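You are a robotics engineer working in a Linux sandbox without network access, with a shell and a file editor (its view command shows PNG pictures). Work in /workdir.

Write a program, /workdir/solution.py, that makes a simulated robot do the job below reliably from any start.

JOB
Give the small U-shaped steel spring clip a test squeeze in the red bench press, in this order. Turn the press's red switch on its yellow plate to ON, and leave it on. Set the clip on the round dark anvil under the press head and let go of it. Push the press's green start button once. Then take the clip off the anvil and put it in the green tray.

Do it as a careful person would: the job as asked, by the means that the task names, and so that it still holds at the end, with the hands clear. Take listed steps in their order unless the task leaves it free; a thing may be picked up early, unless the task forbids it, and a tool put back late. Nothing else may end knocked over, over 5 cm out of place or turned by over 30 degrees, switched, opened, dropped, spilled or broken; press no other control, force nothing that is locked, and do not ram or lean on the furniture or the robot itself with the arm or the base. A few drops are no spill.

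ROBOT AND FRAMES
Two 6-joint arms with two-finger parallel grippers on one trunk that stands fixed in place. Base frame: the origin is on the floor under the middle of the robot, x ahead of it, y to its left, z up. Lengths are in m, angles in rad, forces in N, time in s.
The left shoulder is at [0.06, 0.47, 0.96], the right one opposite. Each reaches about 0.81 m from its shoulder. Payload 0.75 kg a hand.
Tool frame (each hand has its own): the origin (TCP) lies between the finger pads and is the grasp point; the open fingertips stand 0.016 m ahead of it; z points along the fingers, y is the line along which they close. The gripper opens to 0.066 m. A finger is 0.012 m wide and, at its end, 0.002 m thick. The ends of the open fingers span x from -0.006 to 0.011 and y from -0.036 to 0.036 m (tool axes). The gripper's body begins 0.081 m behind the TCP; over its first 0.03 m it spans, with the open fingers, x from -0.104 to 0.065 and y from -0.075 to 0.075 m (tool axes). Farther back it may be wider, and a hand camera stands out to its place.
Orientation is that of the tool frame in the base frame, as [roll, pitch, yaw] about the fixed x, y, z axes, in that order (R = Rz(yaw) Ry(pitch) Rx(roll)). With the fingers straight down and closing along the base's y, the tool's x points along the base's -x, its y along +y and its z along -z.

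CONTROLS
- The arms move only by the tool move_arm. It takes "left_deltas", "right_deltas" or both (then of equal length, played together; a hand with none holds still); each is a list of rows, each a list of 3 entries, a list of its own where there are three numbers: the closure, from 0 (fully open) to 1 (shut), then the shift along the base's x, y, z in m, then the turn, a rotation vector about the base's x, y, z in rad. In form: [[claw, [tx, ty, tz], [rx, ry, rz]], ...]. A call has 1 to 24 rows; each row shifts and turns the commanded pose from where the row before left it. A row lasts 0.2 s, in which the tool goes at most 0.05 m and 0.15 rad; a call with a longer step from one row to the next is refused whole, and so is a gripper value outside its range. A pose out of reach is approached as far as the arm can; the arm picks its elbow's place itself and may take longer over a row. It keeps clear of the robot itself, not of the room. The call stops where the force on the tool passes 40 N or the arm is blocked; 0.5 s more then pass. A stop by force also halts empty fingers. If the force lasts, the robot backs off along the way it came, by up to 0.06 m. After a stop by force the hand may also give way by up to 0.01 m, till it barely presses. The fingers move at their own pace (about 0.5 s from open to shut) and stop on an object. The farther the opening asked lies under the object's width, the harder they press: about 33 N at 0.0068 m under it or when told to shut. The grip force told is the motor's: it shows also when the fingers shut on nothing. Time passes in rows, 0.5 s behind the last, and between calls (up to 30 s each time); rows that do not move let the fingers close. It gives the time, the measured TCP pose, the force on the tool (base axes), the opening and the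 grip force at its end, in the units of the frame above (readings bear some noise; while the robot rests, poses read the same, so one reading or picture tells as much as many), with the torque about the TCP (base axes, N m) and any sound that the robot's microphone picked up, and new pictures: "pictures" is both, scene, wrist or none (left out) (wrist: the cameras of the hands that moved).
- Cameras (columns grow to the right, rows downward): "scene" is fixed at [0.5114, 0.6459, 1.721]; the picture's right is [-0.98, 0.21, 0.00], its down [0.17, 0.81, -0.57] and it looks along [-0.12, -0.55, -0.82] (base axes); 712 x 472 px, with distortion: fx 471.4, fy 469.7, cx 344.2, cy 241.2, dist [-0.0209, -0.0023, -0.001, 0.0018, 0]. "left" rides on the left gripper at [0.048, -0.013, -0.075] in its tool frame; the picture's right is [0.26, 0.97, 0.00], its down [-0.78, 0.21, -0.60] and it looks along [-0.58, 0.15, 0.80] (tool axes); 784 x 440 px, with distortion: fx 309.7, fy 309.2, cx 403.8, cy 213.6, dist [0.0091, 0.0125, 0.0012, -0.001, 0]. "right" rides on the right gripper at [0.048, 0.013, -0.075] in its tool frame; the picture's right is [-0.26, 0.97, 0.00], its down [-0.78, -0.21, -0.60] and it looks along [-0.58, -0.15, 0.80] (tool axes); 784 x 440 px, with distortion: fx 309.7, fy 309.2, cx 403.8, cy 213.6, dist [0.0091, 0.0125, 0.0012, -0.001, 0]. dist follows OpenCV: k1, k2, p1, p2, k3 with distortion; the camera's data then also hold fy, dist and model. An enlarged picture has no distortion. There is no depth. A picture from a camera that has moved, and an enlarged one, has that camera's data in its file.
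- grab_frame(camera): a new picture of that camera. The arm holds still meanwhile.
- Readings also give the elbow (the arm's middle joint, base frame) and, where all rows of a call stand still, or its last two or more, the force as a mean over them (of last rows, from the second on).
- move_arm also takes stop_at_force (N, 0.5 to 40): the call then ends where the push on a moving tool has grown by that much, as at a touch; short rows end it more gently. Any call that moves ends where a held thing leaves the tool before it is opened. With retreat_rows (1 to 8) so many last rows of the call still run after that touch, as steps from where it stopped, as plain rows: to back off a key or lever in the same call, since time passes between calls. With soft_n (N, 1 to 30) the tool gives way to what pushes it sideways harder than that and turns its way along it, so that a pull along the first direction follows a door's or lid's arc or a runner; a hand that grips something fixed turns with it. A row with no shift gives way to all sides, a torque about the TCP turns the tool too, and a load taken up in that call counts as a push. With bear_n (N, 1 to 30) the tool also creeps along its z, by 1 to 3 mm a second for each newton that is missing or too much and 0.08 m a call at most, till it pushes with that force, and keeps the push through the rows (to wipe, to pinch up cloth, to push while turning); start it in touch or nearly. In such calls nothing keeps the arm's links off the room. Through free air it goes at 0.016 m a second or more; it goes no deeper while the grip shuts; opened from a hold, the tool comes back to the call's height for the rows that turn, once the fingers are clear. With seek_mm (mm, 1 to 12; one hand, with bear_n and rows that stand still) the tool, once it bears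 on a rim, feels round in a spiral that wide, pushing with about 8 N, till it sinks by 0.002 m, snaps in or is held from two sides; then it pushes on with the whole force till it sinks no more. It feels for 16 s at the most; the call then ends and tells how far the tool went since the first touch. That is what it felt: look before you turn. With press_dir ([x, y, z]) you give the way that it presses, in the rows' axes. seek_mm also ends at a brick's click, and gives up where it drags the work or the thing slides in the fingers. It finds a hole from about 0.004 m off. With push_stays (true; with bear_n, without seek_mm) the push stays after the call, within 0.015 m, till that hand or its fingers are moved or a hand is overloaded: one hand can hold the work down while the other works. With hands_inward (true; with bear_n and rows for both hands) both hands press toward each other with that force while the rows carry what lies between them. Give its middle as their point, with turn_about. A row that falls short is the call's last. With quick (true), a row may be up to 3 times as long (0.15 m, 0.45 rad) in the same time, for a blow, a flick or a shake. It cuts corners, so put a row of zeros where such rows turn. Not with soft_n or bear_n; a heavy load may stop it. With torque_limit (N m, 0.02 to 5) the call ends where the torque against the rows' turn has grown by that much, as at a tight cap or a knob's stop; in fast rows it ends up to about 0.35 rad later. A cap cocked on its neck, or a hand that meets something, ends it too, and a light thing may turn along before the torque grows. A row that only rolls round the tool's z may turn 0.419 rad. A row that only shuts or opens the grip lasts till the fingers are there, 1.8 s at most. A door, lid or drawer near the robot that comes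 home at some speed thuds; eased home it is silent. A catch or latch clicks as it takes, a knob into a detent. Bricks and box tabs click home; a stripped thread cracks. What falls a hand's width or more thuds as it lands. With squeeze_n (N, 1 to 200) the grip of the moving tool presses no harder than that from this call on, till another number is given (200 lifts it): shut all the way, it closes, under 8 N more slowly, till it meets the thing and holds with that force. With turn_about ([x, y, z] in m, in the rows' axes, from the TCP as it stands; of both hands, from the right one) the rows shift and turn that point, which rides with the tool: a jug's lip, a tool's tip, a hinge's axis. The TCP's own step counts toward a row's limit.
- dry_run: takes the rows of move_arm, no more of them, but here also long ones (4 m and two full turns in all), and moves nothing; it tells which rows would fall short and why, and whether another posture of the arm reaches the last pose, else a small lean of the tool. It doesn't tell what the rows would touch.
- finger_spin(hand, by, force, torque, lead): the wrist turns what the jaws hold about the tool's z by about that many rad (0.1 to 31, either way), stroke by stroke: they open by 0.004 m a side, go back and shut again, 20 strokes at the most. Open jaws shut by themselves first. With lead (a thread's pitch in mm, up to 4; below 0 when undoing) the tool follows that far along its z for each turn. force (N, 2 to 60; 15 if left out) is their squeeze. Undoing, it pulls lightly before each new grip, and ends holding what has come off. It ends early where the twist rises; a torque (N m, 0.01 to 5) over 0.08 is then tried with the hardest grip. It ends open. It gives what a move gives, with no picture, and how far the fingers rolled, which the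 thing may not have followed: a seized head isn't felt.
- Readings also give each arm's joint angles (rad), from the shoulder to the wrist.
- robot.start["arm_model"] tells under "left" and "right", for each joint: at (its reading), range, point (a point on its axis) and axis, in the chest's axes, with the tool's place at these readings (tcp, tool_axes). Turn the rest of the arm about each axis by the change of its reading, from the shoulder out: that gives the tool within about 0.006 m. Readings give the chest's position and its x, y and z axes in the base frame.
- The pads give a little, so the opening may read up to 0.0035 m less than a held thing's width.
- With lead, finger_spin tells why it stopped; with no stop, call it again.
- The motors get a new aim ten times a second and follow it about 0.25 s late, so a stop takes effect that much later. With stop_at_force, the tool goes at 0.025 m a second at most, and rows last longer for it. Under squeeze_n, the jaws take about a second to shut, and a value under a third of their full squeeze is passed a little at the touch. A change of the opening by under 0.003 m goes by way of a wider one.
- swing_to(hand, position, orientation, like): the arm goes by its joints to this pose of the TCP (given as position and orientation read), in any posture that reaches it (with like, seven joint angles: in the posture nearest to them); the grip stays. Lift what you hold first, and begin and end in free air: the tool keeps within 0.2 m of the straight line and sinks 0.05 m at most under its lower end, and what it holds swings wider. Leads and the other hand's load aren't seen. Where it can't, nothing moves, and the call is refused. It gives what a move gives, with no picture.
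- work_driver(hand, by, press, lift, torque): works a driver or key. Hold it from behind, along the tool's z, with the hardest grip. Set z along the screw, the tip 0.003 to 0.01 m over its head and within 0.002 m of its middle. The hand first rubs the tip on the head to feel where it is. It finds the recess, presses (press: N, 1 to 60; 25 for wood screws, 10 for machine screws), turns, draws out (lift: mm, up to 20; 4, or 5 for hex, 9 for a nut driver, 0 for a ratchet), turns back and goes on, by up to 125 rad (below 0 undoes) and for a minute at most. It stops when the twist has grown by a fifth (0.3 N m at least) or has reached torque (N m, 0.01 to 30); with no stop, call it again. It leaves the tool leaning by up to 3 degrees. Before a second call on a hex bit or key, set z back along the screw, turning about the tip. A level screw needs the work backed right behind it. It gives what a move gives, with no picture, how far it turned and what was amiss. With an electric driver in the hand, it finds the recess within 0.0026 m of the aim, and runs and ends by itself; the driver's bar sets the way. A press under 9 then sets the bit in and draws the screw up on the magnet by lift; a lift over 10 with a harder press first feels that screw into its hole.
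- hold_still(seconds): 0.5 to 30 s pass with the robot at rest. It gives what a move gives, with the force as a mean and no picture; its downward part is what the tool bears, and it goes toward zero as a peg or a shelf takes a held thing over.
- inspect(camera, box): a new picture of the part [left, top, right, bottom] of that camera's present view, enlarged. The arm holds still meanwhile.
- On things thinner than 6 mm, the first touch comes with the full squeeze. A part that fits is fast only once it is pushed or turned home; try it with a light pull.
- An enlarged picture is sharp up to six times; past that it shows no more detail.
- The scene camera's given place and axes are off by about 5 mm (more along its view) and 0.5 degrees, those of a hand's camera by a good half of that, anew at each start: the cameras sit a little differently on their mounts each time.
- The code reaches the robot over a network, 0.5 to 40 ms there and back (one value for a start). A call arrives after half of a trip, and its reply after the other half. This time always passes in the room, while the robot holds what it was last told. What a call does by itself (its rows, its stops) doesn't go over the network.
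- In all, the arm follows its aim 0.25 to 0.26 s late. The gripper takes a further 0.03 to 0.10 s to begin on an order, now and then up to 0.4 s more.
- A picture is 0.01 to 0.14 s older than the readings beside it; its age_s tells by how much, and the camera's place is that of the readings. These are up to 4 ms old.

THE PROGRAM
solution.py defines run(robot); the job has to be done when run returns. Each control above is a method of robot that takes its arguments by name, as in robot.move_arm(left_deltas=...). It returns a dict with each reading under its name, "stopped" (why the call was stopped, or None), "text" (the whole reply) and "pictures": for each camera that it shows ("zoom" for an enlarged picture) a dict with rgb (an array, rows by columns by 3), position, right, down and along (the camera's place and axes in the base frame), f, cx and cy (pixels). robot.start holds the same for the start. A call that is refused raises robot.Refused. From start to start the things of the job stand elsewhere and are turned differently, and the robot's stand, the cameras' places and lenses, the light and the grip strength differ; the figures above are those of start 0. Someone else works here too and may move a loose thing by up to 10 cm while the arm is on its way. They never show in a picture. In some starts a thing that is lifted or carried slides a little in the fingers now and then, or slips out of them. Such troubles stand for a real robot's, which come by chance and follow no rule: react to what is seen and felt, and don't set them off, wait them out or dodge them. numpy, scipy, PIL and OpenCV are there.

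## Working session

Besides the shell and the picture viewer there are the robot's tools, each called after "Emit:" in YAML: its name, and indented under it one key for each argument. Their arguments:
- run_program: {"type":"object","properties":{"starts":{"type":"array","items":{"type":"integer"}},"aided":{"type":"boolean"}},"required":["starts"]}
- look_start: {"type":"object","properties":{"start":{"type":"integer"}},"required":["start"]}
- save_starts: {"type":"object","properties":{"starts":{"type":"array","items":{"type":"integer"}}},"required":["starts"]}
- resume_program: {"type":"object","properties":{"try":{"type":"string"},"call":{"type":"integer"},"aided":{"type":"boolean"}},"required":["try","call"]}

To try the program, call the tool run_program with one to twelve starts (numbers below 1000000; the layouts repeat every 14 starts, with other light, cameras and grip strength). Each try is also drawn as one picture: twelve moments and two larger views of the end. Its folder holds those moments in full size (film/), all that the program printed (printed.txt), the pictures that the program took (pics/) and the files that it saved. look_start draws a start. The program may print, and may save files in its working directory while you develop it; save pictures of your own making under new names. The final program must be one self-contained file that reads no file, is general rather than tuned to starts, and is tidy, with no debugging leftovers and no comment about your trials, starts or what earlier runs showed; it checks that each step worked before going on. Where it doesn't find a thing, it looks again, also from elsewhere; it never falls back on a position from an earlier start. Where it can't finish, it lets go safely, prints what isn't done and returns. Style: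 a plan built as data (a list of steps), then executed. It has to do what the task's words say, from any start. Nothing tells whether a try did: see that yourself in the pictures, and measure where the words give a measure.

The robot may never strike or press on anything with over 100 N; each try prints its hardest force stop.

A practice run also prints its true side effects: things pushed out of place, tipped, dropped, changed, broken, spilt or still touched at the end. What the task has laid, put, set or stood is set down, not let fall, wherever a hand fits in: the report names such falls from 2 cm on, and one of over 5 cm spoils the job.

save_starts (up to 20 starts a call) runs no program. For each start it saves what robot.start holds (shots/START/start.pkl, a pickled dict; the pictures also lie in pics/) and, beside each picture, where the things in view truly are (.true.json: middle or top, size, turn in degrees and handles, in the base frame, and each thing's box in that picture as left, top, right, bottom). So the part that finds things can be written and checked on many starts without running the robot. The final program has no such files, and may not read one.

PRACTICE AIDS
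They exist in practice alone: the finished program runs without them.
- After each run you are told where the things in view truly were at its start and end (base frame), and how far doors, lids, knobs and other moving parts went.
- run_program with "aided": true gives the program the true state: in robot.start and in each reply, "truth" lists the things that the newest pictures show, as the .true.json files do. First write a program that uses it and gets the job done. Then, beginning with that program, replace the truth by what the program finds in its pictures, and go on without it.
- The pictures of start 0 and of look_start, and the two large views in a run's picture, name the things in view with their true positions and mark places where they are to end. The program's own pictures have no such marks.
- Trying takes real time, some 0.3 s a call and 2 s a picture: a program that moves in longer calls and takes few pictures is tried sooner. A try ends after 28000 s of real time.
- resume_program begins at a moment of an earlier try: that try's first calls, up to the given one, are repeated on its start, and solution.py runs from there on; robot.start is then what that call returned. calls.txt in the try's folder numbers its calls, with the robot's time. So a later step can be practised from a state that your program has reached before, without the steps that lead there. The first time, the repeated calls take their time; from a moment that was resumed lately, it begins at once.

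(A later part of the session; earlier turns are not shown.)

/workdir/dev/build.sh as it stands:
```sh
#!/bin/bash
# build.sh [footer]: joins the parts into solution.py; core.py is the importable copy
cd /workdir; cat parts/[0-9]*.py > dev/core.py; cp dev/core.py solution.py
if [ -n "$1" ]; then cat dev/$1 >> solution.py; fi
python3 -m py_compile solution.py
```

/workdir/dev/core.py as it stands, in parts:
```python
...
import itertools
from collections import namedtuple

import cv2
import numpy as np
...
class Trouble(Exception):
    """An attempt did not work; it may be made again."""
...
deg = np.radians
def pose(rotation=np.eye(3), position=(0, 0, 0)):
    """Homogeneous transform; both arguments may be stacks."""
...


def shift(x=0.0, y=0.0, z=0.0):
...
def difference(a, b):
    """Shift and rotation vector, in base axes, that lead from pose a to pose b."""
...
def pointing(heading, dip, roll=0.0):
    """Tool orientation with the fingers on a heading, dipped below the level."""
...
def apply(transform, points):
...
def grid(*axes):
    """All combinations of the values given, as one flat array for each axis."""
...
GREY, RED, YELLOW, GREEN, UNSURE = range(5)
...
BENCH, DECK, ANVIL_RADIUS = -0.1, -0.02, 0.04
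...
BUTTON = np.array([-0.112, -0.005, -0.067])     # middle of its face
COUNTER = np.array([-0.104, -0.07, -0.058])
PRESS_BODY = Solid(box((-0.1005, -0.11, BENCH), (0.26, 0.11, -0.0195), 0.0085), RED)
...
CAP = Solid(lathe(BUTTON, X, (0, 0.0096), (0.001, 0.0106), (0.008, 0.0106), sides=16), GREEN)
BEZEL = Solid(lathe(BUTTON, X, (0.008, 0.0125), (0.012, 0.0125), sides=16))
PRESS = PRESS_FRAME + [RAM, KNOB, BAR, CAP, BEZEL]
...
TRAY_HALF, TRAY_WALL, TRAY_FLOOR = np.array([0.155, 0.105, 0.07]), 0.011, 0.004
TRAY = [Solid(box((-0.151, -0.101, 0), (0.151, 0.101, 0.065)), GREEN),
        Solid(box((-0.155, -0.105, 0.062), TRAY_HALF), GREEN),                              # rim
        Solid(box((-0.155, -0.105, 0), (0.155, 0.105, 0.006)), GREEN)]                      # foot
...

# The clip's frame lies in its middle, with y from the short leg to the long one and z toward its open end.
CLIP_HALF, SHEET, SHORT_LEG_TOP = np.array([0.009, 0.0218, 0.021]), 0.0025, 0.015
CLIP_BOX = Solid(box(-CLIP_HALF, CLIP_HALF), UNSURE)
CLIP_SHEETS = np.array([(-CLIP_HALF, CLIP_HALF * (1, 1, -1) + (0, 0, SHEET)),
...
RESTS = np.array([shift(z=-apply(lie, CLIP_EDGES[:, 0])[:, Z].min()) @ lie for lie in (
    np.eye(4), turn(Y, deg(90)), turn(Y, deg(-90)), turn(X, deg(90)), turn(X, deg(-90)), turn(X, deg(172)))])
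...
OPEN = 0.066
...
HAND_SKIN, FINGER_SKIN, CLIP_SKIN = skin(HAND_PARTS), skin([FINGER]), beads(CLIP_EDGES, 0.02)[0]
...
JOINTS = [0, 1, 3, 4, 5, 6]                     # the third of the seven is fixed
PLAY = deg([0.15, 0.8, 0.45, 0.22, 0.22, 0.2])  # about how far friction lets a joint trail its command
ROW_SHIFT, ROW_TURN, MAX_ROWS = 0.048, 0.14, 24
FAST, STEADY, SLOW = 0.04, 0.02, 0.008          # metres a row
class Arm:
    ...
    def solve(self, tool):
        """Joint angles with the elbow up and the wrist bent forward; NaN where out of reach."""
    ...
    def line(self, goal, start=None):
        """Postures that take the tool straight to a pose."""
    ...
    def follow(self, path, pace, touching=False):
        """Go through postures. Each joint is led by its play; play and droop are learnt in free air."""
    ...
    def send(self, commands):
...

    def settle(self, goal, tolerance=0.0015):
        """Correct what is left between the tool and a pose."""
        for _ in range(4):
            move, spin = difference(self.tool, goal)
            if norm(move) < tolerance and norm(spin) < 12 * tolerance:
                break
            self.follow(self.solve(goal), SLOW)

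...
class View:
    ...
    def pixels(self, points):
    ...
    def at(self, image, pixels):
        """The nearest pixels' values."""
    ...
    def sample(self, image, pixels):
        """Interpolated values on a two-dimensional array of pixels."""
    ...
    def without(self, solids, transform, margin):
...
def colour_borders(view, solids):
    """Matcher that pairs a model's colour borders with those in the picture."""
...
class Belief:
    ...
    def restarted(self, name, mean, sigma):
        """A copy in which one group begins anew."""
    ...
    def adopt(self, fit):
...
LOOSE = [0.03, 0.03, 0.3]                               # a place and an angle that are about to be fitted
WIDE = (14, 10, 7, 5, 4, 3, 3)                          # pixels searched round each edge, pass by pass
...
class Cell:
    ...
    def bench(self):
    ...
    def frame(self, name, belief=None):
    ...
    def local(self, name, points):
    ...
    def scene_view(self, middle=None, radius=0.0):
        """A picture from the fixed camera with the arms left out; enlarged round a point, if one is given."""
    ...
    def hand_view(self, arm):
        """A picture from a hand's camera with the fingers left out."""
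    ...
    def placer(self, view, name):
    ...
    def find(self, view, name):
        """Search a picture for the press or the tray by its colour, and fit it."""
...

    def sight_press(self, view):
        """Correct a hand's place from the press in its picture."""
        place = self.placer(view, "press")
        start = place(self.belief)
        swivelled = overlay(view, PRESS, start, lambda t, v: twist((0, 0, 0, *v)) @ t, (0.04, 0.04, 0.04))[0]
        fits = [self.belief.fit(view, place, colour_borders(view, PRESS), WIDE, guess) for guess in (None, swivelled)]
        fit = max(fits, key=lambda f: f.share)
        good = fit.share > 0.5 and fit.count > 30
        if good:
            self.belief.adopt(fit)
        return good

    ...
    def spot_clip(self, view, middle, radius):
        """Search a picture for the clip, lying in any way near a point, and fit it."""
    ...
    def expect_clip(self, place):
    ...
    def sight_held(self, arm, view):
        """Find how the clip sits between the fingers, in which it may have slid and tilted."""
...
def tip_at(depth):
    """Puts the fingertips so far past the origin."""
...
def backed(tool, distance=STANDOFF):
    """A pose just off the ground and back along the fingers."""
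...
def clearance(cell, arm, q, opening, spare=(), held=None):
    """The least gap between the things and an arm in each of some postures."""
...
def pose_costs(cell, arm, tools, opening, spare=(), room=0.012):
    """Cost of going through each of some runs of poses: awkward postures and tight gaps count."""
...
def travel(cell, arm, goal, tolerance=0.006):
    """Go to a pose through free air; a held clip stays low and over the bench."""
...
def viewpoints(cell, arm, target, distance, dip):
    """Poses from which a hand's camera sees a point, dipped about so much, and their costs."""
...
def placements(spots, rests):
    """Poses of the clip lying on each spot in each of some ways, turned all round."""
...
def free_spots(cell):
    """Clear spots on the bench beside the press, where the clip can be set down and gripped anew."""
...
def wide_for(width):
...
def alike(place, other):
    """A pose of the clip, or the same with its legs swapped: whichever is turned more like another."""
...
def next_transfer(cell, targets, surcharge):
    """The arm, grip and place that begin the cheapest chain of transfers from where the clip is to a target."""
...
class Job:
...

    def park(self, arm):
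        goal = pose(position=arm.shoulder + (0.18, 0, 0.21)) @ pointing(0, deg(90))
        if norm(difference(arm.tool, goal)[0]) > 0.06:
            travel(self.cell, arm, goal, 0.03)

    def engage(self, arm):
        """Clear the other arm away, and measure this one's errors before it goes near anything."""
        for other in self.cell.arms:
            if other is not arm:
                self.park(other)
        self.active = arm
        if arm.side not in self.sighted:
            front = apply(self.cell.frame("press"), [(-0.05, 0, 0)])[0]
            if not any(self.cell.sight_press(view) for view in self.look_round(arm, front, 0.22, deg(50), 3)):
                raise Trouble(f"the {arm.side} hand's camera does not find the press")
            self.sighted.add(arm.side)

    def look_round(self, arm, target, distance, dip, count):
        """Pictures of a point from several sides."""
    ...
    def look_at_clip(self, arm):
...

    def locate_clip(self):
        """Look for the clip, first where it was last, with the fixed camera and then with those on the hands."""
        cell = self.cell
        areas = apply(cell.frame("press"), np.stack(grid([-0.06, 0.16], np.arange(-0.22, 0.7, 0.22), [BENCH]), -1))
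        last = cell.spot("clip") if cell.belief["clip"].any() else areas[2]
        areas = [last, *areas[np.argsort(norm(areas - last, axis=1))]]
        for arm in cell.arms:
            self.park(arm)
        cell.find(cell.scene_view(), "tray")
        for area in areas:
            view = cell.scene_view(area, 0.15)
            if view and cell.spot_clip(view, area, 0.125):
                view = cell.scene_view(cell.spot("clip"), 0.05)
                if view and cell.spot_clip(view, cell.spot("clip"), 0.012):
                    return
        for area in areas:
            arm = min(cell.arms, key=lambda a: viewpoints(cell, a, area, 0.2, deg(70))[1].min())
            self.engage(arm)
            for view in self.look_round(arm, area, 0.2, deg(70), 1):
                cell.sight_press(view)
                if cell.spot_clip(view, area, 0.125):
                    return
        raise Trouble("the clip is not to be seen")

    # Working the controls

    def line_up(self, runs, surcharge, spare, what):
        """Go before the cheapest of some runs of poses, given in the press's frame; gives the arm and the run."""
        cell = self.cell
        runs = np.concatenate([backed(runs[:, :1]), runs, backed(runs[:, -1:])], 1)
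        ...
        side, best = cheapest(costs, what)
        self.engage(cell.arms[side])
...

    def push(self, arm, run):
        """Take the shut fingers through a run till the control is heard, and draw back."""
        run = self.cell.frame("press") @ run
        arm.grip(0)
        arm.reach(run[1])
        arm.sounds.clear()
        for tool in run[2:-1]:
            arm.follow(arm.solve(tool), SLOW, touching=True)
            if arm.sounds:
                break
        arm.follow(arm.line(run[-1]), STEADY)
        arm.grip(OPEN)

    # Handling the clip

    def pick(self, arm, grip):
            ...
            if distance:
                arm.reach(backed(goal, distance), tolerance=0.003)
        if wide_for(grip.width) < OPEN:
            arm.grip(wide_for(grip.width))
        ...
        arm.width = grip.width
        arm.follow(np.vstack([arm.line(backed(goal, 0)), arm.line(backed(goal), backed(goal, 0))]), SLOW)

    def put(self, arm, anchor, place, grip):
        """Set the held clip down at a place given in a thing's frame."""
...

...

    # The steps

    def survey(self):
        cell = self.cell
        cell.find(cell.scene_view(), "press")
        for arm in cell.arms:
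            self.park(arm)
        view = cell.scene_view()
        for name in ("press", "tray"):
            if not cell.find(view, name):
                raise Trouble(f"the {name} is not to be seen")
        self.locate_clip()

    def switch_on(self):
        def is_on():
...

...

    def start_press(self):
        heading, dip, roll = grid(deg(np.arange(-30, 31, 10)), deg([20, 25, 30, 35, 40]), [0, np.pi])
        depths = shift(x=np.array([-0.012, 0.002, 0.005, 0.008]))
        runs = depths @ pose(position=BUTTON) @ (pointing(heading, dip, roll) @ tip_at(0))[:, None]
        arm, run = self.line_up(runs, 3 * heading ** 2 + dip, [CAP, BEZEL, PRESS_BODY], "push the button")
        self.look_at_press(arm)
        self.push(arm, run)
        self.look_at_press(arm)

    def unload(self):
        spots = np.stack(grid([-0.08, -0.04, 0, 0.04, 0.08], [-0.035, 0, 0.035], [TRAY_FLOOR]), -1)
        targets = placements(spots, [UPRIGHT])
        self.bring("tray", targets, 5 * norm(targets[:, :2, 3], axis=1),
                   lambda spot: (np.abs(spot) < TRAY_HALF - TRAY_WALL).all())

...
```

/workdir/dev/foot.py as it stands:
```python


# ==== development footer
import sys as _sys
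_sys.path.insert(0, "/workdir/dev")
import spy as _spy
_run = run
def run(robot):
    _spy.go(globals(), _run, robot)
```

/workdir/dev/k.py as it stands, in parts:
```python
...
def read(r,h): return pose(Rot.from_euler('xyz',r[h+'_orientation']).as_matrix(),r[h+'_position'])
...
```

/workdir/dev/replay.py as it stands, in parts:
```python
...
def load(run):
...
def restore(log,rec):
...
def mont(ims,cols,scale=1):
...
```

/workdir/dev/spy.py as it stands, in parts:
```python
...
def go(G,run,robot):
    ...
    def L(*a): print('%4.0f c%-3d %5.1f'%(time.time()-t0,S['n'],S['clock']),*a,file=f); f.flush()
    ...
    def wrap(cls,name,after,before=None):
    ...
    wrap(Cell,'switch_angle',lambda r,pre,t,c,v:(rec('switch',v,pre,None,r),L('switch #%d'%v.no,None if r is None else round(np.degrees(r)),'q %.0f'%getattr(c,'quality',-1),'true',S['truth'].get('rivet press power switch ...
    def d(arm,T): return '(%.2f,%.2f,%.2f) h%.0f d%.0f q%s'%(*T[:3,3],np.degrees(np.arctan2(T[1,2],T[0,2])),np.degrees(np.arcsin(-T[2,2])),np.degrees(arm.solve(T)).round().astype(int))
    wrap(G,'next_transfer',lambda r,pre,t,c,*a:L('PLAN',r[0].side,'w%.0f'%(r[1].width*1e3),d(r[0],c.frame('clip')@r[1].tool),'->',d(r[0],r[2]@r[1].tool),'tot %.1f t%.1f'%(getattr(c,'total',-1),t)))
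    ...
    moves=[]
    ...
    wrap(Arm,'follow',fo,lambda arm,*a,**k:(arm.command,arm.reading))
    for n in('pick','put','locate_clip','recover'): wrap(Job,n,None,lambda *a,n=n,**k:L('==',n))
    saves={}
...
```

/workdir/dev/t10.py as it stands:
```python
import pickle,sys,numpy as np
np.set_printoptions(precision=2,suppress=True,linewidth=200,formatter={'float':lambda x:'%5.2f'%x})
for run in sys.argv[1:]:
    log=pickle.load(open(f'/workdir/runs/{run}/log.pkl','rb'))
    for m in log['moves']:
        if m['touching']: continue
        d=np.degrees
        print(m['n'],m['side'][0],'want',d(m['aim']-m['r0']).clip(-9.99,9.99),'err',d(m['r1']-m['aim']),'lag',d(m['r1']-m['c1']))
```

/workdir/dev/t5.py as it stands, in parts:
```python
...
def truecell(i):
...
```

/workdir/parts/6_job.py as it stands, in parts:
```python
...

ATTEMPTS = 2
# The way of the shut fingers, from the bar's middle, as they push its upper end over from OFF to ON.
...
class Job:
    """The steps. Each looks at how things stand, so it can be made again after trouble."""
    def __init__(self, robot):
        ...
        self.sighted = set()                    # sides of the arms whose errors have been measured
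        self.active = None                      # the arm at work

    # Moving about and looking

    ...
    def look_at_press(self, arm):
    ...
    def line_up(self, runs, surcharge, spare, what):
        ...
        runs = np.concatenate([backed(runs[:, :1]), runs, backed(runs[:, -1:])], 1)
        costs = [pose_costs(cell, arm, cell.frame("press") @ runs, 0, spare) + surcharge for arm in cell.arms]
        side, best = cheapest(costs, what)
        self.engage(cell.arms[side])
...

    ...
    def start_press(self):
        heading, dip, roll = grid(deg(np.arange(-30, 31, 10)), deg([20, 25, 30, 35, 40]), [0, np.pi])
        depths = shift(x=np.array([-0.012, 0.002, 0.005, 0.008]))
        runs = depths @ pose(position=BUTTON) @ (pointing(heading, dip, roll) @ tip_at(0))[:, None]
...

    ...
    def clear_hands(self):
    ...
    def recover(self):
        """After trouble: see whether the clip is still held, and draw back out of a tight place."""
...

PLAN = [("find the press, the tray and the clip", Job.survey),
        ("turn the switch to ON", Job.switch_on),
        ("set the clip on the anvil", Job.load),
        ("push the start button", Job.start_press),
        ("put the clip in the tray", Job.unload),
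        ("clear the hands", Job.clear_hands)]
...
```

```bash
cd /workdir && export OMP_NUM_THREADS=1 && sed -n '/===== push/,/===== put/p' runs/011_start1/log.txt | cut -c1-150; cat > dev/t12.py <<'E'
from replay import *
ims=[]
for run,nos in (('011_start0',(20,21)),('011_start1',(14,15))):
    log=load(run)
    for rec in log['recs']:
        if rec['no'] in nos and rec['kind']=='press':
            c,v,arm=restore(log,rec); ims.append(Image.fromarray(v.rgb)); print(rec['no'],{k[-8:]:t.get('now') for k,t in rec['truth'].items() if 'now' in t})
mont(ims,2,0.8)
E
python3 dev/t12.py
```

```text
 169 c54  116.2 ===== push the start button
 170 c54  116.2 travel left (0.21,-0.03,0.94) h0 d30 q[ 92  36  79 -62  80 113]
 174 c55  121.4      move_arm l 5 claw 0.00 w 66.1 F [ 0.4 -1.1  4.4] 
 174 c56  122.2      move_arm l 1 claw 0.00 w 66.1 F [-0.2 16.8  1.9] 
 174 c56  122.2   settled [-0.8  1.1 -0.5] [ 0.4 -0.2  0. ]
 177 c57  122.2 press #14 True ['0.80/446', '0.80/446'] moved [-0.2  0.2 -0.1] [ 0.  0. -0.] dq [-0.8  0.2 -0.1  1.6 -0.   1.5] lens [0.7 2.3 3. ] t1.
 179 c58  125.3      move_arm l 4 claw 1.00 w 0.0 F [-1.1  3.3  1.9] 
 181 c59  128.1      move_arm l 11 claw 1.00 w 0.0 F [-1.7 -1.5  4. ] 
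 181 c59  128.1   settled [-0.6  0.1  0.6] [ 0.4  0.1 -0.2]
 182 c60  129.2      move_arm l 3 claw 1.00 w 0.0 F [-4.7 18.2  1.7] 
 182 c60  129.2    touch err [-0.2 -0.2  0.1 -0.4  0.1  0.3] [2.5 1.  2.1] {'er switch': 90.0, 'rt button': 0.0016, 'ivet snap': 0.0043}
 183 c61  130.0      move_arm l 1 claw 1.00 w 0.0 F [ -3.  -11.4  -1.3] {'heard': 'click'}
 183 c61  130.0    touch err [-0.5 -0.2  0.2 -0.3 -0.   0.2] [4.9 2.1 1.6] {'er switch': 90.0, 'rt button': 0.003, 'ivet snap': 0.023}
 185 c62  131.5      move_arm l 5 claw 1.00 w 0.0 F [ 1.1 -0.2 -7.7] 
 186 c63  133.3      move_arm l 4 claw 0.00 w 66.0 F [ 1.5 -0.4 -6.7] 
 189 c64  133.3 press #15 True ['0.73/443', '0.74/443'] moved [-0.  -0.   0.4] [ 0.  0. -0.] dq [-0.8  0.2 -0.1  1.6  0.   1.5] lens [0.7 2.3 2.8] t1.
 189 c64  133.3 ===== put the clip in the tray
20 {'r switch': 90.0, 't button': -0.0, 'vet snap': 0.0, 's drawer': 0.0}
21 {'r switch': 90.0, 't button': -0.0, 'vet snap': 0.0523, 's drawer': 0.0}
14 {'r switch': 90.0, 't button': -0.0, 'vet snap': 0.0, 's drawer': 0.0}
15 {'r switch': 90.0, 't button': -0.0, 'vet snap': 0.0523, 's drawer': 0.0}
```

View /tmp/v.png

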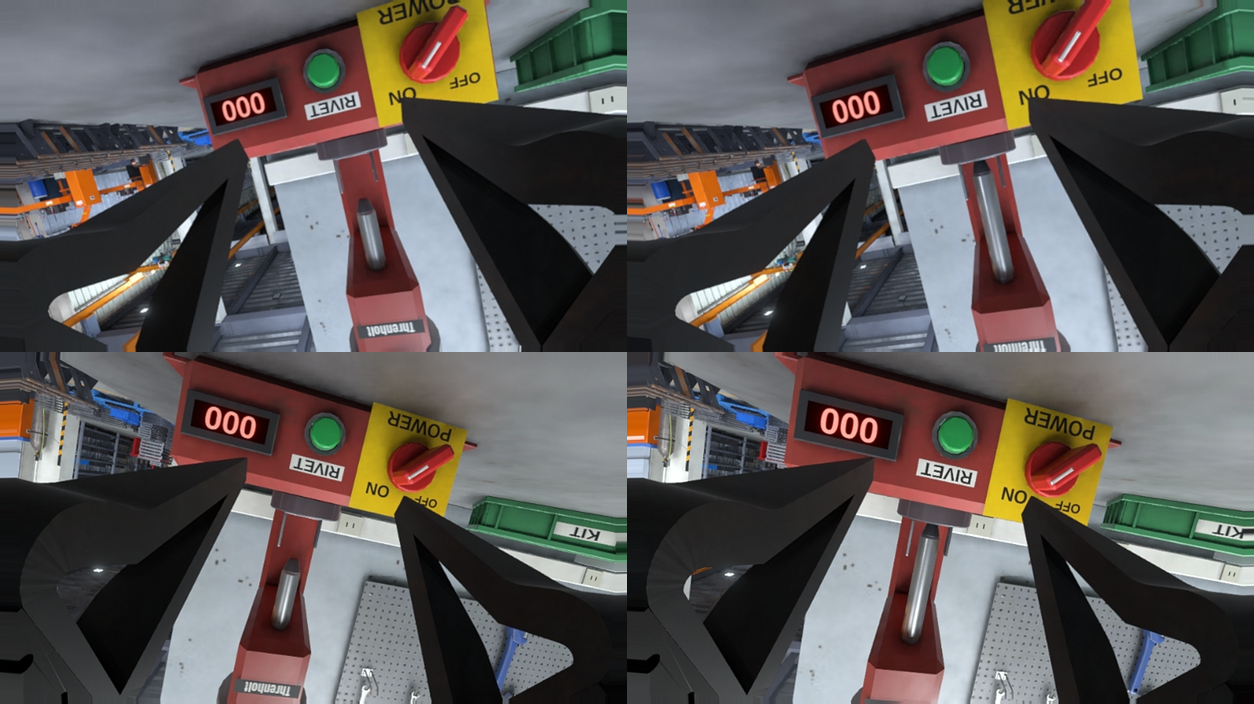

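```bash
cd /workdir && python3 - <<'E'
def sub(path, old, new):
    s=open(path).read(); assert old in s, (path, old[:60]); open(path,'w').write(s.replace(old,new,1))
sub('parts/6_job.py','''        depths = shift(x=np.array([-0.012, 0.002, 0.005, 0.008]))''','''        depths = shift(x=np.array([-0.01, 0.008]))''')
E
cat > dev/foot2.py <<'E'

def _watch(job):
    arm = job.active
    for _ in range(9):
        job.robot.hold_still(seconds=1.0)
        job.look_at_press(arm)
PLAN[4:] = [("watch", _watch)]
E
cat dev/foot.py >> dev/foot2.py; echo "011_start1 54" > dev/resume.txt; bash dev/build.sh foot2.py
```

```text
(no output)
```

Emit:
resume_program:
  try: "runs/011_start1"
  call: 54
  aided: true

```text
start 1: the program ran to its end; ended at 157 s after 28 calls; force stops 0; side effects: none; picture: runs/012_start1/film.png
truly, at the start (base frame, m): rivet press power switch middle [0.297, 0.045, 0.9], turned to 0.0 degrees (shut 0.0, open 90.0); u-shaped spacer middle [0.321, 0.19, 0.881], turned 40.0 degrees; rivet anvil top [0.41, -0.02, 0.96], turned -90.0 degrees; rivet press start button middle [0.303, -0.025, 0.893], slid to -0.0 (shut 0.0, open 0.004); kit tray top [0.565, 0.517, 0.864], turned -57.0 degrees; rivet snap middle [0.41, -0.02, 1.101], slid to 0.0 (shut 0.0, open 0.054)
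truly, at the end (base frame, m): rivet press power switch middle [0.297, 0.045, 0.9], turned to 90.0 degrees (shut 0.0, open 90.0); u-shaped spacer middle [0.41, -0.021, 0.981], turned -179.0 degrees; rivet anvil top [0.41, -0.02, 0.96], turned -90.0 degrees; rivet press start button middle [0.303, -0.025, 0.893], slid to -0.0 (shut 0.0, open 0.004); kit tray top [0.565, 0.517, 0.864], turned -57.0 degrees; rivet snap middle [0.41, -0.02, 1.101], slid to 0.0 (shut 0.0, open 0.054); hinge leaves drawer middle [0.388, 0.05, 0.701], slid to 0.0 (shut 0.0, open 0.368)
truly, parts that move: rivet press power switch turns from 0 (shut) to 90 (open) degrees: 0 at the start, 0 to 90 on the way, 90 at the end; rivet press start button slides from 0 (shut) to 4 (open) mm: -0 at the start, -0 to 4 on the way, -0 at the end; rivet snap slides from 0 (shut) to 54 (open) mm: 0 at the start, 0 to 52.3 on the way, 0 at the end; hinge leaves drawer slides from 0 (shut) to 368 (open) mm: 0 at the start, 0 to 0 on the way, 0 at the end
Done.
```

```bash
cd /workdir && export OMP_NUM_THREADS=1 && grep -v "hold_still.*\] $\|press #" runs/012_start1/log.txt | cut -c1-170; cat > dev/t12.py <<'E'
from replay import *
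ims=[]
log=load(sys.argv[1]); L=open(f'/workdir/runs/{sys.argv[1]}/log.txt').read().split('\n')
for rec in log['recs']:
    if rec['kind']=='press':
        c,v,arm=restore(log,rec); c.sight_press(v); T=c.placer(v,'press')(c.belief)
        y,z=np.meshgrid(np.arange(0.031,-0.031,-0.00025),np.arange(0.0145,-0.0145,-0.00025))
        P=np.stack([0*y,y,z],-1)+COUNTER; im=v.sample(v.rgb,v.pixels(apply(T,P)))
        ims.append(Image.fromarray(im)); print([l[10:16] for l in L if 'press #%d '%rec['no'] in l],rec['truth']['rivet snap']['now'],end=' ')
mont(ims,4,1)
E
python3 dev/t12.py 012_start1
```

```text
   1 c54  115.5 ===== push the start button
   1 c54  115.5 travel left (0.22,-0.03,0.94) h0 d30 q[ 92  36  79 -62  80 113]
   5 c55  119.0      move_arm l 5 claw 0.00 w 65.8 F [ 0.9 -1.7  4.1] 
   5 c56  119.9      move_arm l 1 claw 0.00 w 65.8 F [ 0.8 17.2  1.3] 
   5 c56  119.9   settled [-0.3  0.4 -0. ] [ 0.2  0.1 -0.2]
  10 c58  123.2      move_arm l 4 claw 1.00 w 0.2 F [0.1 2.4 1.6] 
  12 c59  126.0      move_arm l 11 claw 1.00 w 0.2 F [-1.5 -0.6  4.5] 
  13 c60  126.7      move_arm l 1 claw 1.00 w 0.2 F [  0.7 -14.6  -3.7] 
  13 c60  126.7   settled [-0.2  0.7  0.9] [-0.4 -0.1  0.2]
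  14 c61  127.9      move_arm l 3 claw 1.00 w 0.2 F [-8.6 14.5  0.4] {'heard': 'click'}
  14 c61  127.9    touch err [-0.7  0.1 -0.4 -0.5  0.  -0.3] [7.1 1.  1.8] {'er switch': 90.0, 'rt button': 0.004, 'ivet snap': 0.0108}
  16 c62  129.4      move_arm l 5 claw 1.00 w 0.2 F [ 1.9  0.5 -8. ] 
  17 c63  131.2      move_arm l 4 claw 0.00 w 65.8 F [  0.5 -10.7  -5.3] 
  20 c64  131.2 ===== watch
  57 c82  156.8 PRINT Done.
  57 c82  156.8 end
['119.9 '] 0.0 ['131.2 '] 0.0523 ['134.2 '] 0.0244 ['137.1 '] 0.0 ['140.0 '] 0.0 ['142.9 '] 0.0 ['145.6 '] 0.0 ['148.4 '] 0.0 ['150.9 '] 0.0 ['153.8 '] 0.0 ['156.8 '] 0.0 
```

View /tmp/v.png

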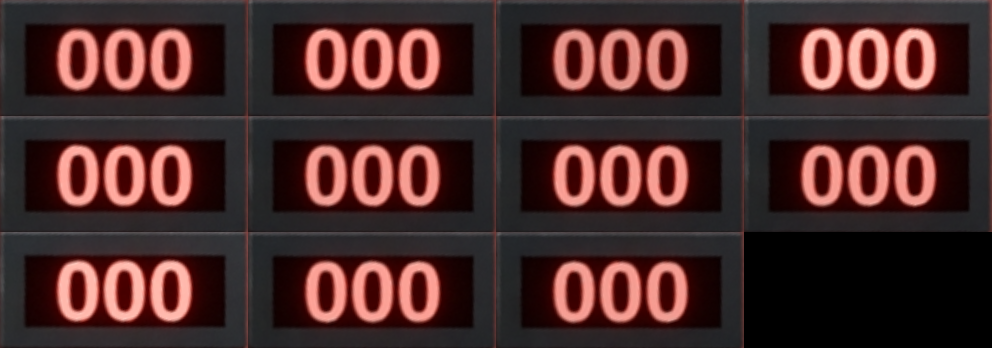

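```bash
cd /workdir && export OMP_NUM_THREADS=1 && python3 dev/t10.py 011_start0 | awk '$1>=38 && $1<=59'
```

```text
38 l want [-9.99  5.99 -0.22  9.99  9.99 -9.99] err [-0.30  0.56 -0.69  0.17  1.80  0.50] lag [-0.23 -0.80  1.05  0.87  0.70 -0.23]
39 l want [ 0.30 -0.56  0.69 -0.17 -1.80 -0.50] err [-0.16  0.66 -0.90  0.27  1.18 -0.15] lag [-0.64  1.46 -0.75  1.40  2.58 -0.38]
41 l want [ 0.89  2.94  2.09  0.27 -5.85 -0.50] err [-0.04  0.68 -0.04  0.43 -0.55 -0.28] lag [-0.68 -0.12 -0.79  1.30  2.03 -0.66]
42 l want [ 0.04 -0.68  0.04 -0.43  0.55  0.28] err [ 0.17  0.35 -0.06 -0.44  0.55  0.23] lag [-0.51  2.48 -0.85  1.39  1.88 -0.66]
43 l want [-0.17 -0.35  0.06  0.44 -0.55 -0.23] err [-0.35 -0.23  0.44  0.27 -0.38 -0.23] lag [-0.45  2.25 -0.41  1.40  1.76 -0.65]
45 l want [ 0.82  3.10  1.38  0.04 -4.31  0.21] err [-0.04  0.02 -0.02  0.07  0.18  0.04] lag [-0.67 -0.28 -0.43  1.47  1.94 -0.86]
47 l want [-1.25 -5.87 -4.06 -0.43  9.99  0.45] err [ 0.11  0.29 -1.13 -0.15 -0.33 -0.05] lag [-0.38  2.56 -0.12  1.59  1.35 -0.90]
49 l want [ 9.99 -0.20  1.01 -9.99  4.40  9.99] err [ 0.43 -1.66  3.19 -1.33 -2.61  0.66] lag [-0.13  0.91  1.63  0.26 -1.27 -0.24]
50 l want [-0.43  1.66 -3.19  1.33  2.61 -0.66] err [ 0.04  0.01 -0.29  0.07 -0.45  0.26] lag [ 0.08 -1.64  2.78  0.06 -1.72  0.26]
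52 l want [-1.04  2.39  4.34 -0.83 -6.17  0.42] err [ 0.07  0.19 -0.02  0.20  0.95 -0.14] lag [ 0.15 -1.44  1.31  0.53 -0.50 -0.12]
53 l want [-0.07 -0.19  0.02 -0.20 -0.95  0.14] err [ 0.08  0.22 -0.10 -0.16  0.31 -0.14] lag [ 0.23  1.34  1.21  0.37 -0.19 -0.26]
55 l want [-0.34  1.22  2.31 -0.91 -4.39  1.06] err [-0.01 -0.47  0.42  0.03 -0.31  0.09] lag [ 0.22 -1.69  1.64  0.40 -0.50 -0.18]
56 l want [ 0.01  0.47 -0.42 -0.03  0.31 -0.09] err [-0.01 -0.01 -0.02 -0.23 -0.49  0.07] lag [ 0.19 -1.70  3.06  0.17 -1.25  0.14]
57 l want [ 0.01  0.01  0.02  0.23  0.49 -0.07] err [ 0.00  0.06 -0.14 -0.22 -0.43  0.07] lag [ 0.17 -1.65  2.66 -0.31 -1.69  0.20]
58 l want [-0.00 -0.06  0.14  0.22  0.43 -0.07] err [ 0.01  0.14  0.17  0.21  0.45 -0.04] lag [ 0.20 -0.76  1.80 -0.10 -1.24  0.16]
59 l want [-0.01 -0.14 -0.17 -0.21 -0.45  0.04] err [-0.14  0.11 -0.86 -0.07 -0.18 -0.07] lag [ 0.08  1.02  2.36  0.31 -0.72 -0.16]
```

```bash
cd /workdir && python3 - <<'E'
def sub(path, old, new):
    s=open(path).read(); assert old in s, (path, old[:60]); open(path,'w').write(s.replace(old,new,1))
def cut(path, a, b, new):
    s=open(path).read(); i=s.index(a); j=s.index(b,i) if b else len(s); open(path,'w').write(s[:i]+new+s[j:])
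p='parts/2_arm.py'
cut(p,"    def settle(self",None,'''    def settle(self, goal, tolerance):
        """Correct what is left between the tool and a pose; joints that are nearly there stay."""
        aim = self.solve(goal)
        for _ in range(4):
            move, spin = difference(self.tool, goal)
            if norm(move) < tolerance and norm(spin) < 10 * tolerance:
                break
            self.follow(np.where(np.abs(aim - self.joints) < NEARLY, self.joints, aim), SLOW)

    def reach(self, goal, tolerance=0.0025):
        self.follow(self.line(goal), SLOW)
        self.settle(goal, tolerance)

    def glide(self, *goals):
        """Go slowly along straight lines from pose to pose."""
        self.follow(np.vstack([self.line(goal, start) for goal, start in zip(goals, (None, *goals))]), SLOW)

    def grip(self, opening):
        self.closure = float(np.clip(1 - opening / OPEN, 0, 1))
        self.send([self.command] * 2)


''')
sub(p,"PLAY = deg([0.15, 0.8, 0.45, 0.22, 0.22, 0.2])  # about how far friction lets a joint trail its command\n",
"PLAY = deg([0.15, 0.9, 0.5, 0.2, 0.2, 0.15])    # about how far friction lets a joint trail its command\nNEARLY = deg([0.1, 0.12, 0.15, 0.3, 0.25, 0.4])\n")

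p='parts/4_cell.py'
sub(p,'''    def sight_press(self, view):''','''    def follow_tray(self):
        """See whether the tray stands where it stood, and find it anew if not."""
        view = self.scene_view()
        free = view.without(PRESS, self.placer(view, "press")(self.belief), 4)
        belief = self.belief.restarted("tray", self.belief["tray"], LOOSE)
        fit = belief.fit(free, self.placer(view, "tray"), colour_borders(free, TRAY), WIDE)
        if fit.share > 0.7 and fit.count > 30:
            self.belief.adopt(fit)
        else:
            self.find(view, "tray")

    def sight_press(self, view):''')
sub(p,'''    # The clip

''','''    def ram_gap(self, view):
        """How much of the red column shows in the way of the ram's stroke, seen from the front."""
        way = np.stack(grid([0], [-0.003, 0, 0.003], np.linspace(0.025, 0.052, 20)), -1)
        pixels = view.pixels(apply(self.placer(view, "press")(self.belief), way))
        return (view.at(view.colours, pixels) == RED).mean()

    # The clip

''')

p='parts/6_job.py'
cut(p,"    def park(self","    def engage(",'''    def park(self, arm, heading=0.0):
        goal = pose(position=arm.shoulder + (0.18, 0, 0.21)) @ pointing(heading, deg(90))
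        move, spin = difference(arm.tool, goal)
        if norm(move) > 0.06 or norm(spin) > 0.3:
            travel(self.cell, arm, goal, 0.03)

''')
cut(p,"    def locate_clip(self","    # Working the controls",'''    def overviews(self):
        """Pictures of the whole bench: from the fixed camera, then from those on the hands."""
        yield self.cell.scene_view()
        for arm, heading in itertools.product(self.cell.arms, deg([-50, 0, 50])):
            self.park(arm, heading)
            yield self.cell.hand_view(arm)

    def search_from_afar(self, area):
        cell = self.cell
        for arm in cell.arms:
            self.park(arm)
        for radius, reach in ((0.15, 0.125), (0.05, 0.012)):
            view = cell.scene_view(area, radius)
            if view is None or not cell.spot_clip(view, area, reach):
                cell.known.discard("clip")
                return False
            area = cell.spot("clip")
        return True

    def search_by_hand(self, area):
        cell = self.cell
        arm = min(cell.arms, key=lambda a: viewpoints(cell, a, area, 0.18, deg(70))[1].min())
        self.engage(arm)
        for view in self.look_round(arm, area, 0.18, deg(70), 2):
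            cell.sight_press(view)
            if cell.spot_clip(view, area, 0.125):
                return True
        return False

    def locate_clip(self):
        """Look for the clip where it was last, then all over the bench."""
        cell, ways = self.cell, (self.search_from_afar, self.search_by_hand)
        areas = apply(cell.frame("press"), np.stack(grid([-0.08, 0.14], np.arange(-0.22, 0.7, 0.22), [BENCH]), -1))
        last = [cell.spot("clip")] if cell.belief["clip"].any() else []
        areas = areas[np.argsort(norm(areas - (last or [areas[2]])[0], axis=1))]
        if not any(search(area) for group in (last, areas) for search in ways for area in group):
            raise Trouble("the clip is not to be seen")

''')
cut(p,"    def push(self","    # Handling the clip",'''    def push(self, arm, run):
        """Take the shut fingers through a run till the control is heard or holds them up, and draw back."""
        run = self.cell.frame("press") @ run
        arm.grip(0)
        arm.reach(run[1])
        arm.sounds.clear()
        with suppress(Trouble):
            for tool in run[2:-1]:
                if not arm.sounds:
                    arm.follow(arm.solve(tool), SLOW, touching=True)
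        arm.follow(arm.line(run[-1]), STEADY)
        arm.grip(OPEN)

''')
sub(p,"arm.reach(backed(goal, distance), tolerance=0.003)\n","arm.reach(backed(goal, distance), 0.005)\n")
sub(p,"        arm.follow(np.vstack([arm.line(backed(goal, 0)), arm.line(backed(goal), backed(goal, 0))]), SLOW)\n","        arm.glide(backed(goal, 0), backed(goal))\n")
cut(p,"    def put(self","    # The steps",'''    def put(self, arm, place, grip):
        """Set the held clip down at a place given in the press's frame."""
        cell = self.cell
        place = alike(place, place @ grip.tool @ arm.held)
        spot = (cell.frame("press") @ place)[None, :3, 3]
        ground = cell.ground(spot)
        travel(cell, arm, backed(cell.frame("press") @ place @ inv(arm.held)))
        if ground == TRAY_FLOOR:
            cell.follow_tray()
        for distance in (0.025, 0):
            view = cell.hand_view(arm)
            cell.sight_held(arm, view)
            cell.sight_press(view.without([CLIP_BOX], view.tool @ arm.held, 4))
            goal = cell.frame("press") @ place @ inv(arm.held)
            runs = np.array([[goal, backed(goal, distance)]])
            if cell.ground(spot) != ground or np.isinf(pose_costs(cell, arm, runs, wide_for(arm.width), room=0.006)):
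                raise Trouble("the clip cannot be set down as planned")
            arm.reach(backed(goal, distance), 0.005 if distance else 0.0025)
        arm.follow(arm.line(shift(z=-0.003) @ goal), SLOW, touching=True)
        cell.expect_clip(cell.frame("press") @ place)
        arm.held = None
        arm.grip(wide_for(arm.width))
        arm.glide(backed(goal, 0.015), backed(goal))
        if arm.closure:
            arm.grip(OPEN)
        self.look_at_clip(arm)

    def bring(self, name, targets, surcharge, arrived):
        """Move the clip, in as many transfers as it takes, to one of some poses in a thing's frame."""
        cell = self.cell
        for _ in range(6):
            cell.follow_tray()
            if not cell.holder and "clip" not in cell.known:
                self.locate_clip()
            if not cell.holder and arrived(cell.local(name, [cell.spot("clip")])[0]):
                return
            arm, grip, place = next_transfer(cell, cell.frame(name) @ targets, surcharge)
            place = inv(cell.frame("press")) @ place
            if not cell.holder:
                self.pick(arm, grip)
            self.put(arm, place, grip)
        raise Trouble("the clip does not get there")

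''')
cut(p,"    def survey(self","    def switch_on(",'''    def survey(self):
        cell = self.cell
        cell.find(cell.scene_view(), "press")
        for arm in cell.arms:
            self.park(arm)
        for view in self.overviews():
            cell.find(view, "press")
            if "press" in cell.known and cell.find(view, "tray"):
                return self.locate_clip()
        raise Trouble("the press and the tray are not both to be seen")

''')
cut(p,"    def start_press(self","    def unload(",'''    def start_press(self):
        """A push that was heard, or that moved the ram, is never made again."""
        heading, dip = grid(deg([-10, 0, 10]), deg([20, 25, 30, 35]))
        touch = pose(position=BUTTON) @ pointing(heading, dip) @ tip_at(0)
        runs = np.stack([shift(x=-0.01) @ touch, shift(x=0.008) @ touch], 1)
        arm, run = self.line_up(runs, 10 * heading ** 2 + dip, [CAP, BEZEL, PRESS_BODY], "push the button")
        gap = self.cell.ram_gap(self.look_at_press(arm))
        if self.idle_gap is None:
            try:
                self.push(arm, run)
                moved = self.cell.ram_gap(self.look_at_press(arm)) < 0.5 * gap
            ...

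''')
sub('parts/1_shapes.py',"from collections import namedtuple\n","from collections import namedtuple\nfrom contextlib import suppress\n")
E
cat > dev/t7.py <<'E'
from t5 import *
for i in range(14):
    c=truecell(i); print(i,end=' ')
    heading, dip = grid(deg([-10, 0, 10]), deg([20, 25, 30, 35, 40]))
    touch = pose(position=BUTTON) @ pointing(heading, dip) @ tip_at(0)
    runs = np.stack([shift(x=-0.01) @ touch, shift(x=0.008) @ touch], 1); runs = np.concatenate([backed(runs[:, :1]), runs, backed(runs[:, -1:])], 1)
    for arm in c.arms:
        k=pose_costs(c, arm, c.frame("press") @ runs, 0, [CAP, BEZEL, PRESS_BODY]); b=np.argmin(k+10*heading**2+dip)
        print(arm.side[0],np.isfinite(k).sum(),'%.1f'%k[b],np.degrees([heading[b],dip[b]]).round(),np.degrees(arm.solve(c.frame('press')@runs[b,0])).round(),(1e3*clearance(c,arm,arm.solve(c.frame('press')@runs[b,2:3]),0,[CAP,BEZEL,PRESS_BODY])).round(),end=' ')
    print()
E
export OMP_NUM_THREADS=1; cat parts/[1-5]*.py > dev/core.py; python3 dev/t7.py
```

```text
0 l 0 inf [-10.  20.] [ 84.  70.  22. -70.  74.  86.] [nan] r 15 0.4 [ 0. 30.] [ 75.   6. 128. -76.  59. 126.] [28.] 
1 l 15 0.4 [ 0. 30.] [ 92.  35.  79. -62.  80. 113.] [28.] r 15 0.4 [ 0. 30.] [ 92.  27.  94. -63.  77. 119.] [28.] 
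2 l 4 1.4 [-10.  25.] [ 82.  50.  57. -69.  67.  98.] [19.] r 15 0.4 [ 0. 30.] [ 77.  13. 117. -73.  62. 122.] [28.] 
3 l 10 0.6 [ 0. 30.] [ 81.  47.  57. -62.  76.  99.] [28.] r 15 0.4 [ 0. 30.] [ 78.  20. 105. -70.  64. 118.] [28.] 
4 l 0 inf [-10.  20.] [93. nan nan nan nan nan] [nan] r 14 0.4 [ 0. 30.] [ 94.  -4. 140. -66.  71. 134.] [28.] 
5 l 0 inf [-10.  20.] [76. nan nan nan nan nan] [nan] r 15 0.7 [ 0. 25.] [ 55.   8. 131. -98.  49. 134.] [19.] 
6 l 10 0.6 [ 0. 30.] [ 81.  47.  57. -62.  76.  99.] [28.] r 15 0.4 [ 0. 30.] [ 78.  20. 105. -70.  64. 118.] [28.] 
7 l 0 inf [-10.  20.] [84. nan nan nan nan nan] [nan] r 15 0.5 [ 0. 30.] [ 72.  -2. 138. -80.  57. 128.] [28.] 
8 l 10 0.4 [-10.  30.] [ 75.  40.  70. -67.  59.  97.] [25.] r 15 0.4 [ 0. 30.] [ 72.  22. 102. -73.  59. 115.] [28.] 
9 l 4 1.4 [-10.  25.] [ 82.  50.  57. -69.  67.  98.] [19.] r 15 0.4 [ 0. 30.] [ 77.  13. 117. -73.  62. 122.] [28.] 
10 l 0 inf [-10.  20.] [84. nan nan nan nan nan] [nan] r 15 0.5 [ 0. 30.] [ 72.  -2. 138. -80.  57. 128.] [28.] 
11 l 0 inf [-10.  20.] [ 84.  70.  22. -70.  74.  86.] [nan] r 15 0.4 [ 0. 30.] [ 75.   6. 128. -76.  59. 126.] [28.] 
12 l 0 inf [-10.  20.] [84. nan nan nan nan nan] [nan] r 15 0.5 [ 0. 30.] [ 72.  -2. 138. -80.  57. 128.] [28.] 
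13 l 4 1.4 [-10.  25.] [ 82.  50.  57. -69.  67.  98.] [19.] r 15 0.4 [ 0. 30.] [ 77.  13. 117. -73.  62. 122.] [28.] 
```

```bash
cd /workdir && python3 - <<'E'
def sub(path, old, new):
    s=open(path).read(); assert old in s, (path, old[:60]); open(path,'w').write(s.replace(old,new,1))
def cut(path, a, b, new):
    s=open(path).read(); i=s.index(a); j=s.index(b,i) if b else len(s); open(path,'w').write(s[:i]+new+s[j:])
p='parts/6_job.py'
cut(p,"    def start_press(self","    def unload(",'''    def start_press(self):
        """A push that was heard, or that moved the ram, is never made again."""
        if self.started:
            return
        heading, dip = grid(deg([-10, 0, 10]), deg([20, 25, 30, 35]))
        touch = pose(position=BUTTON) @ pointing(heading, dip) @ tip_at(0)
        runs = np.stack([shift(x=-0.01) @ touch, shift(x=0.008) @ touch], 1)
        arm, run = self.line_up(runs, 10 * heading ** 2 + dip, [CAP, BEZEL, PRESS_BODY], "push the button")
        self.idle_gap = self.cell.ram_gap(self.look_at_press(arm))
        try:
            self.push(arm, run)
        finally:
            self.started = bool(arm.sounds)
        self.started |= self.cell.ram_gap(self.look_at_press(arm)) < 0.5 * self.idle_gap
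        if not self.started:
            raise Trouble("the press has not started")

    def await_ram(self):
        for _ in range(4):
            self.robot.hold_still(seconds=5)
            if self.cell.ram_gap(self.look_at_press(self.active)) > 0.85 * self.idle_gap - 0.05:
                return
        raise Trouble("the ram has not risen")

''')
sub(p,"""        arm.grip(0)
        arm.reach(run[1])
        arm.sounds.clear()
""","""        arm.sounds.clear()
        arm.grip(0)
        arm.reach(run[1])
""")
sub(p,"""        costs = [pose_costs(cell, arm, cell.frame("press") @ runs, 0, spare) + surcharge for arm in cell.arms]
""","""        costs = [pose_costs(cell, arm, cell.frame("press") @ runs, 0, spare) + surcharge + 0.2 * (arm is not self.active)
                 for arm in cell.arms]
""")
sub(p,"""        self.active = None                      # the arm at work
""","""        self.active = None                      # the arm at work
        self.started, self.idle_gap = False, 1  # whether the button has been pushed; the gap under the resting ram
""")
sub(p,"ATTEMPTS = 2","ATTEMPTS = 8")
cut(p,"PLAN = [",None,'''    def let_go(self):
        """Set a held clip down, on a free spot if that can be done, and take the hands away."""
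        cell = self.cell
        with suppress(Exception):
            self.recover()
            if cell.holder:
                spots = inv(cell.frame("press")) @ placements(free_spots(cell), range(len(RESTS)))
                self.bring("press", spots, 0, lambda spot: True)
        arm = cell.holder
        if arm:
            points = apply(arm.tool @ arm.held, CLIP_SKIN)
            with suppress(Trouble):
                arm.glide(shift(z=(cell.bench + cell.ground(points) - points[:, Z]).max()) @ arm.tool)
            arm.held = None
            arm.grip(OPEN)
        with suppress(Trouble):
            self.recover()
            self.clear_hands()


PLAN = [("find the press, the tray and the clip", Job.survey),
        ("turn the switch to ON", Job.switch_on),
        ("set the clip on the anvil", Job.load),
        ("push the start button", Job.start_press),
        ("wait for the ram to rise", Job.await_ram),
        ("put the clip in the tray", Job.unload),
        ("clear the hands", Job.clear_hands)]


def run(robot):
    job = Job(robot)
    for number, (name, step) in enumerate(PLAN):
        for attempt in range(ATTEMPTS):
            try:
                if attempt:
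                    job.recover()
                step(job)
                break
            except Trouble as trouble:
                print(f"Trouble, trying to {name}: {trouble}.")
        else:
            job.let_go()
            print("Not done:", "; ".join(name for name, _ in PLAN[number:]))
            return
    print("Done.")
''')
s=open(p).read().replace("            arm.grip(OPEN)\n\n\n    def let_go","            arm.grip(OPEN)\n\n    def let_go"); open(p,'w').write(s)
sub('dev/spy.py',"    def d(arm,T):","    wrap(Cell,'ram_gap',lambda r,pre,t,c,v:L('ram gap %.2f'%r,'true',S['truth'].get('rivet snap',{}).get('now')))\n    wrap(Cell,'follow_tray',lambda r,pre,t,c:L('tray',c.belief['tray']*[1e3,1e3,57.3],['%.2f/%d'%(x.share,x.count) for x in last['fits'][-1:]],'t%.1f'%t))\n    def d(arm,T):")
sub('dev/spy.py',"for n in('pick','put','locate_clip','recover')","for n in('pick','put','locate_clip','recover','search_by_hand','let_go')")
E
rm dev/resume.txt; bash dev/build.sh foot.py
```

```text
(no output)
```

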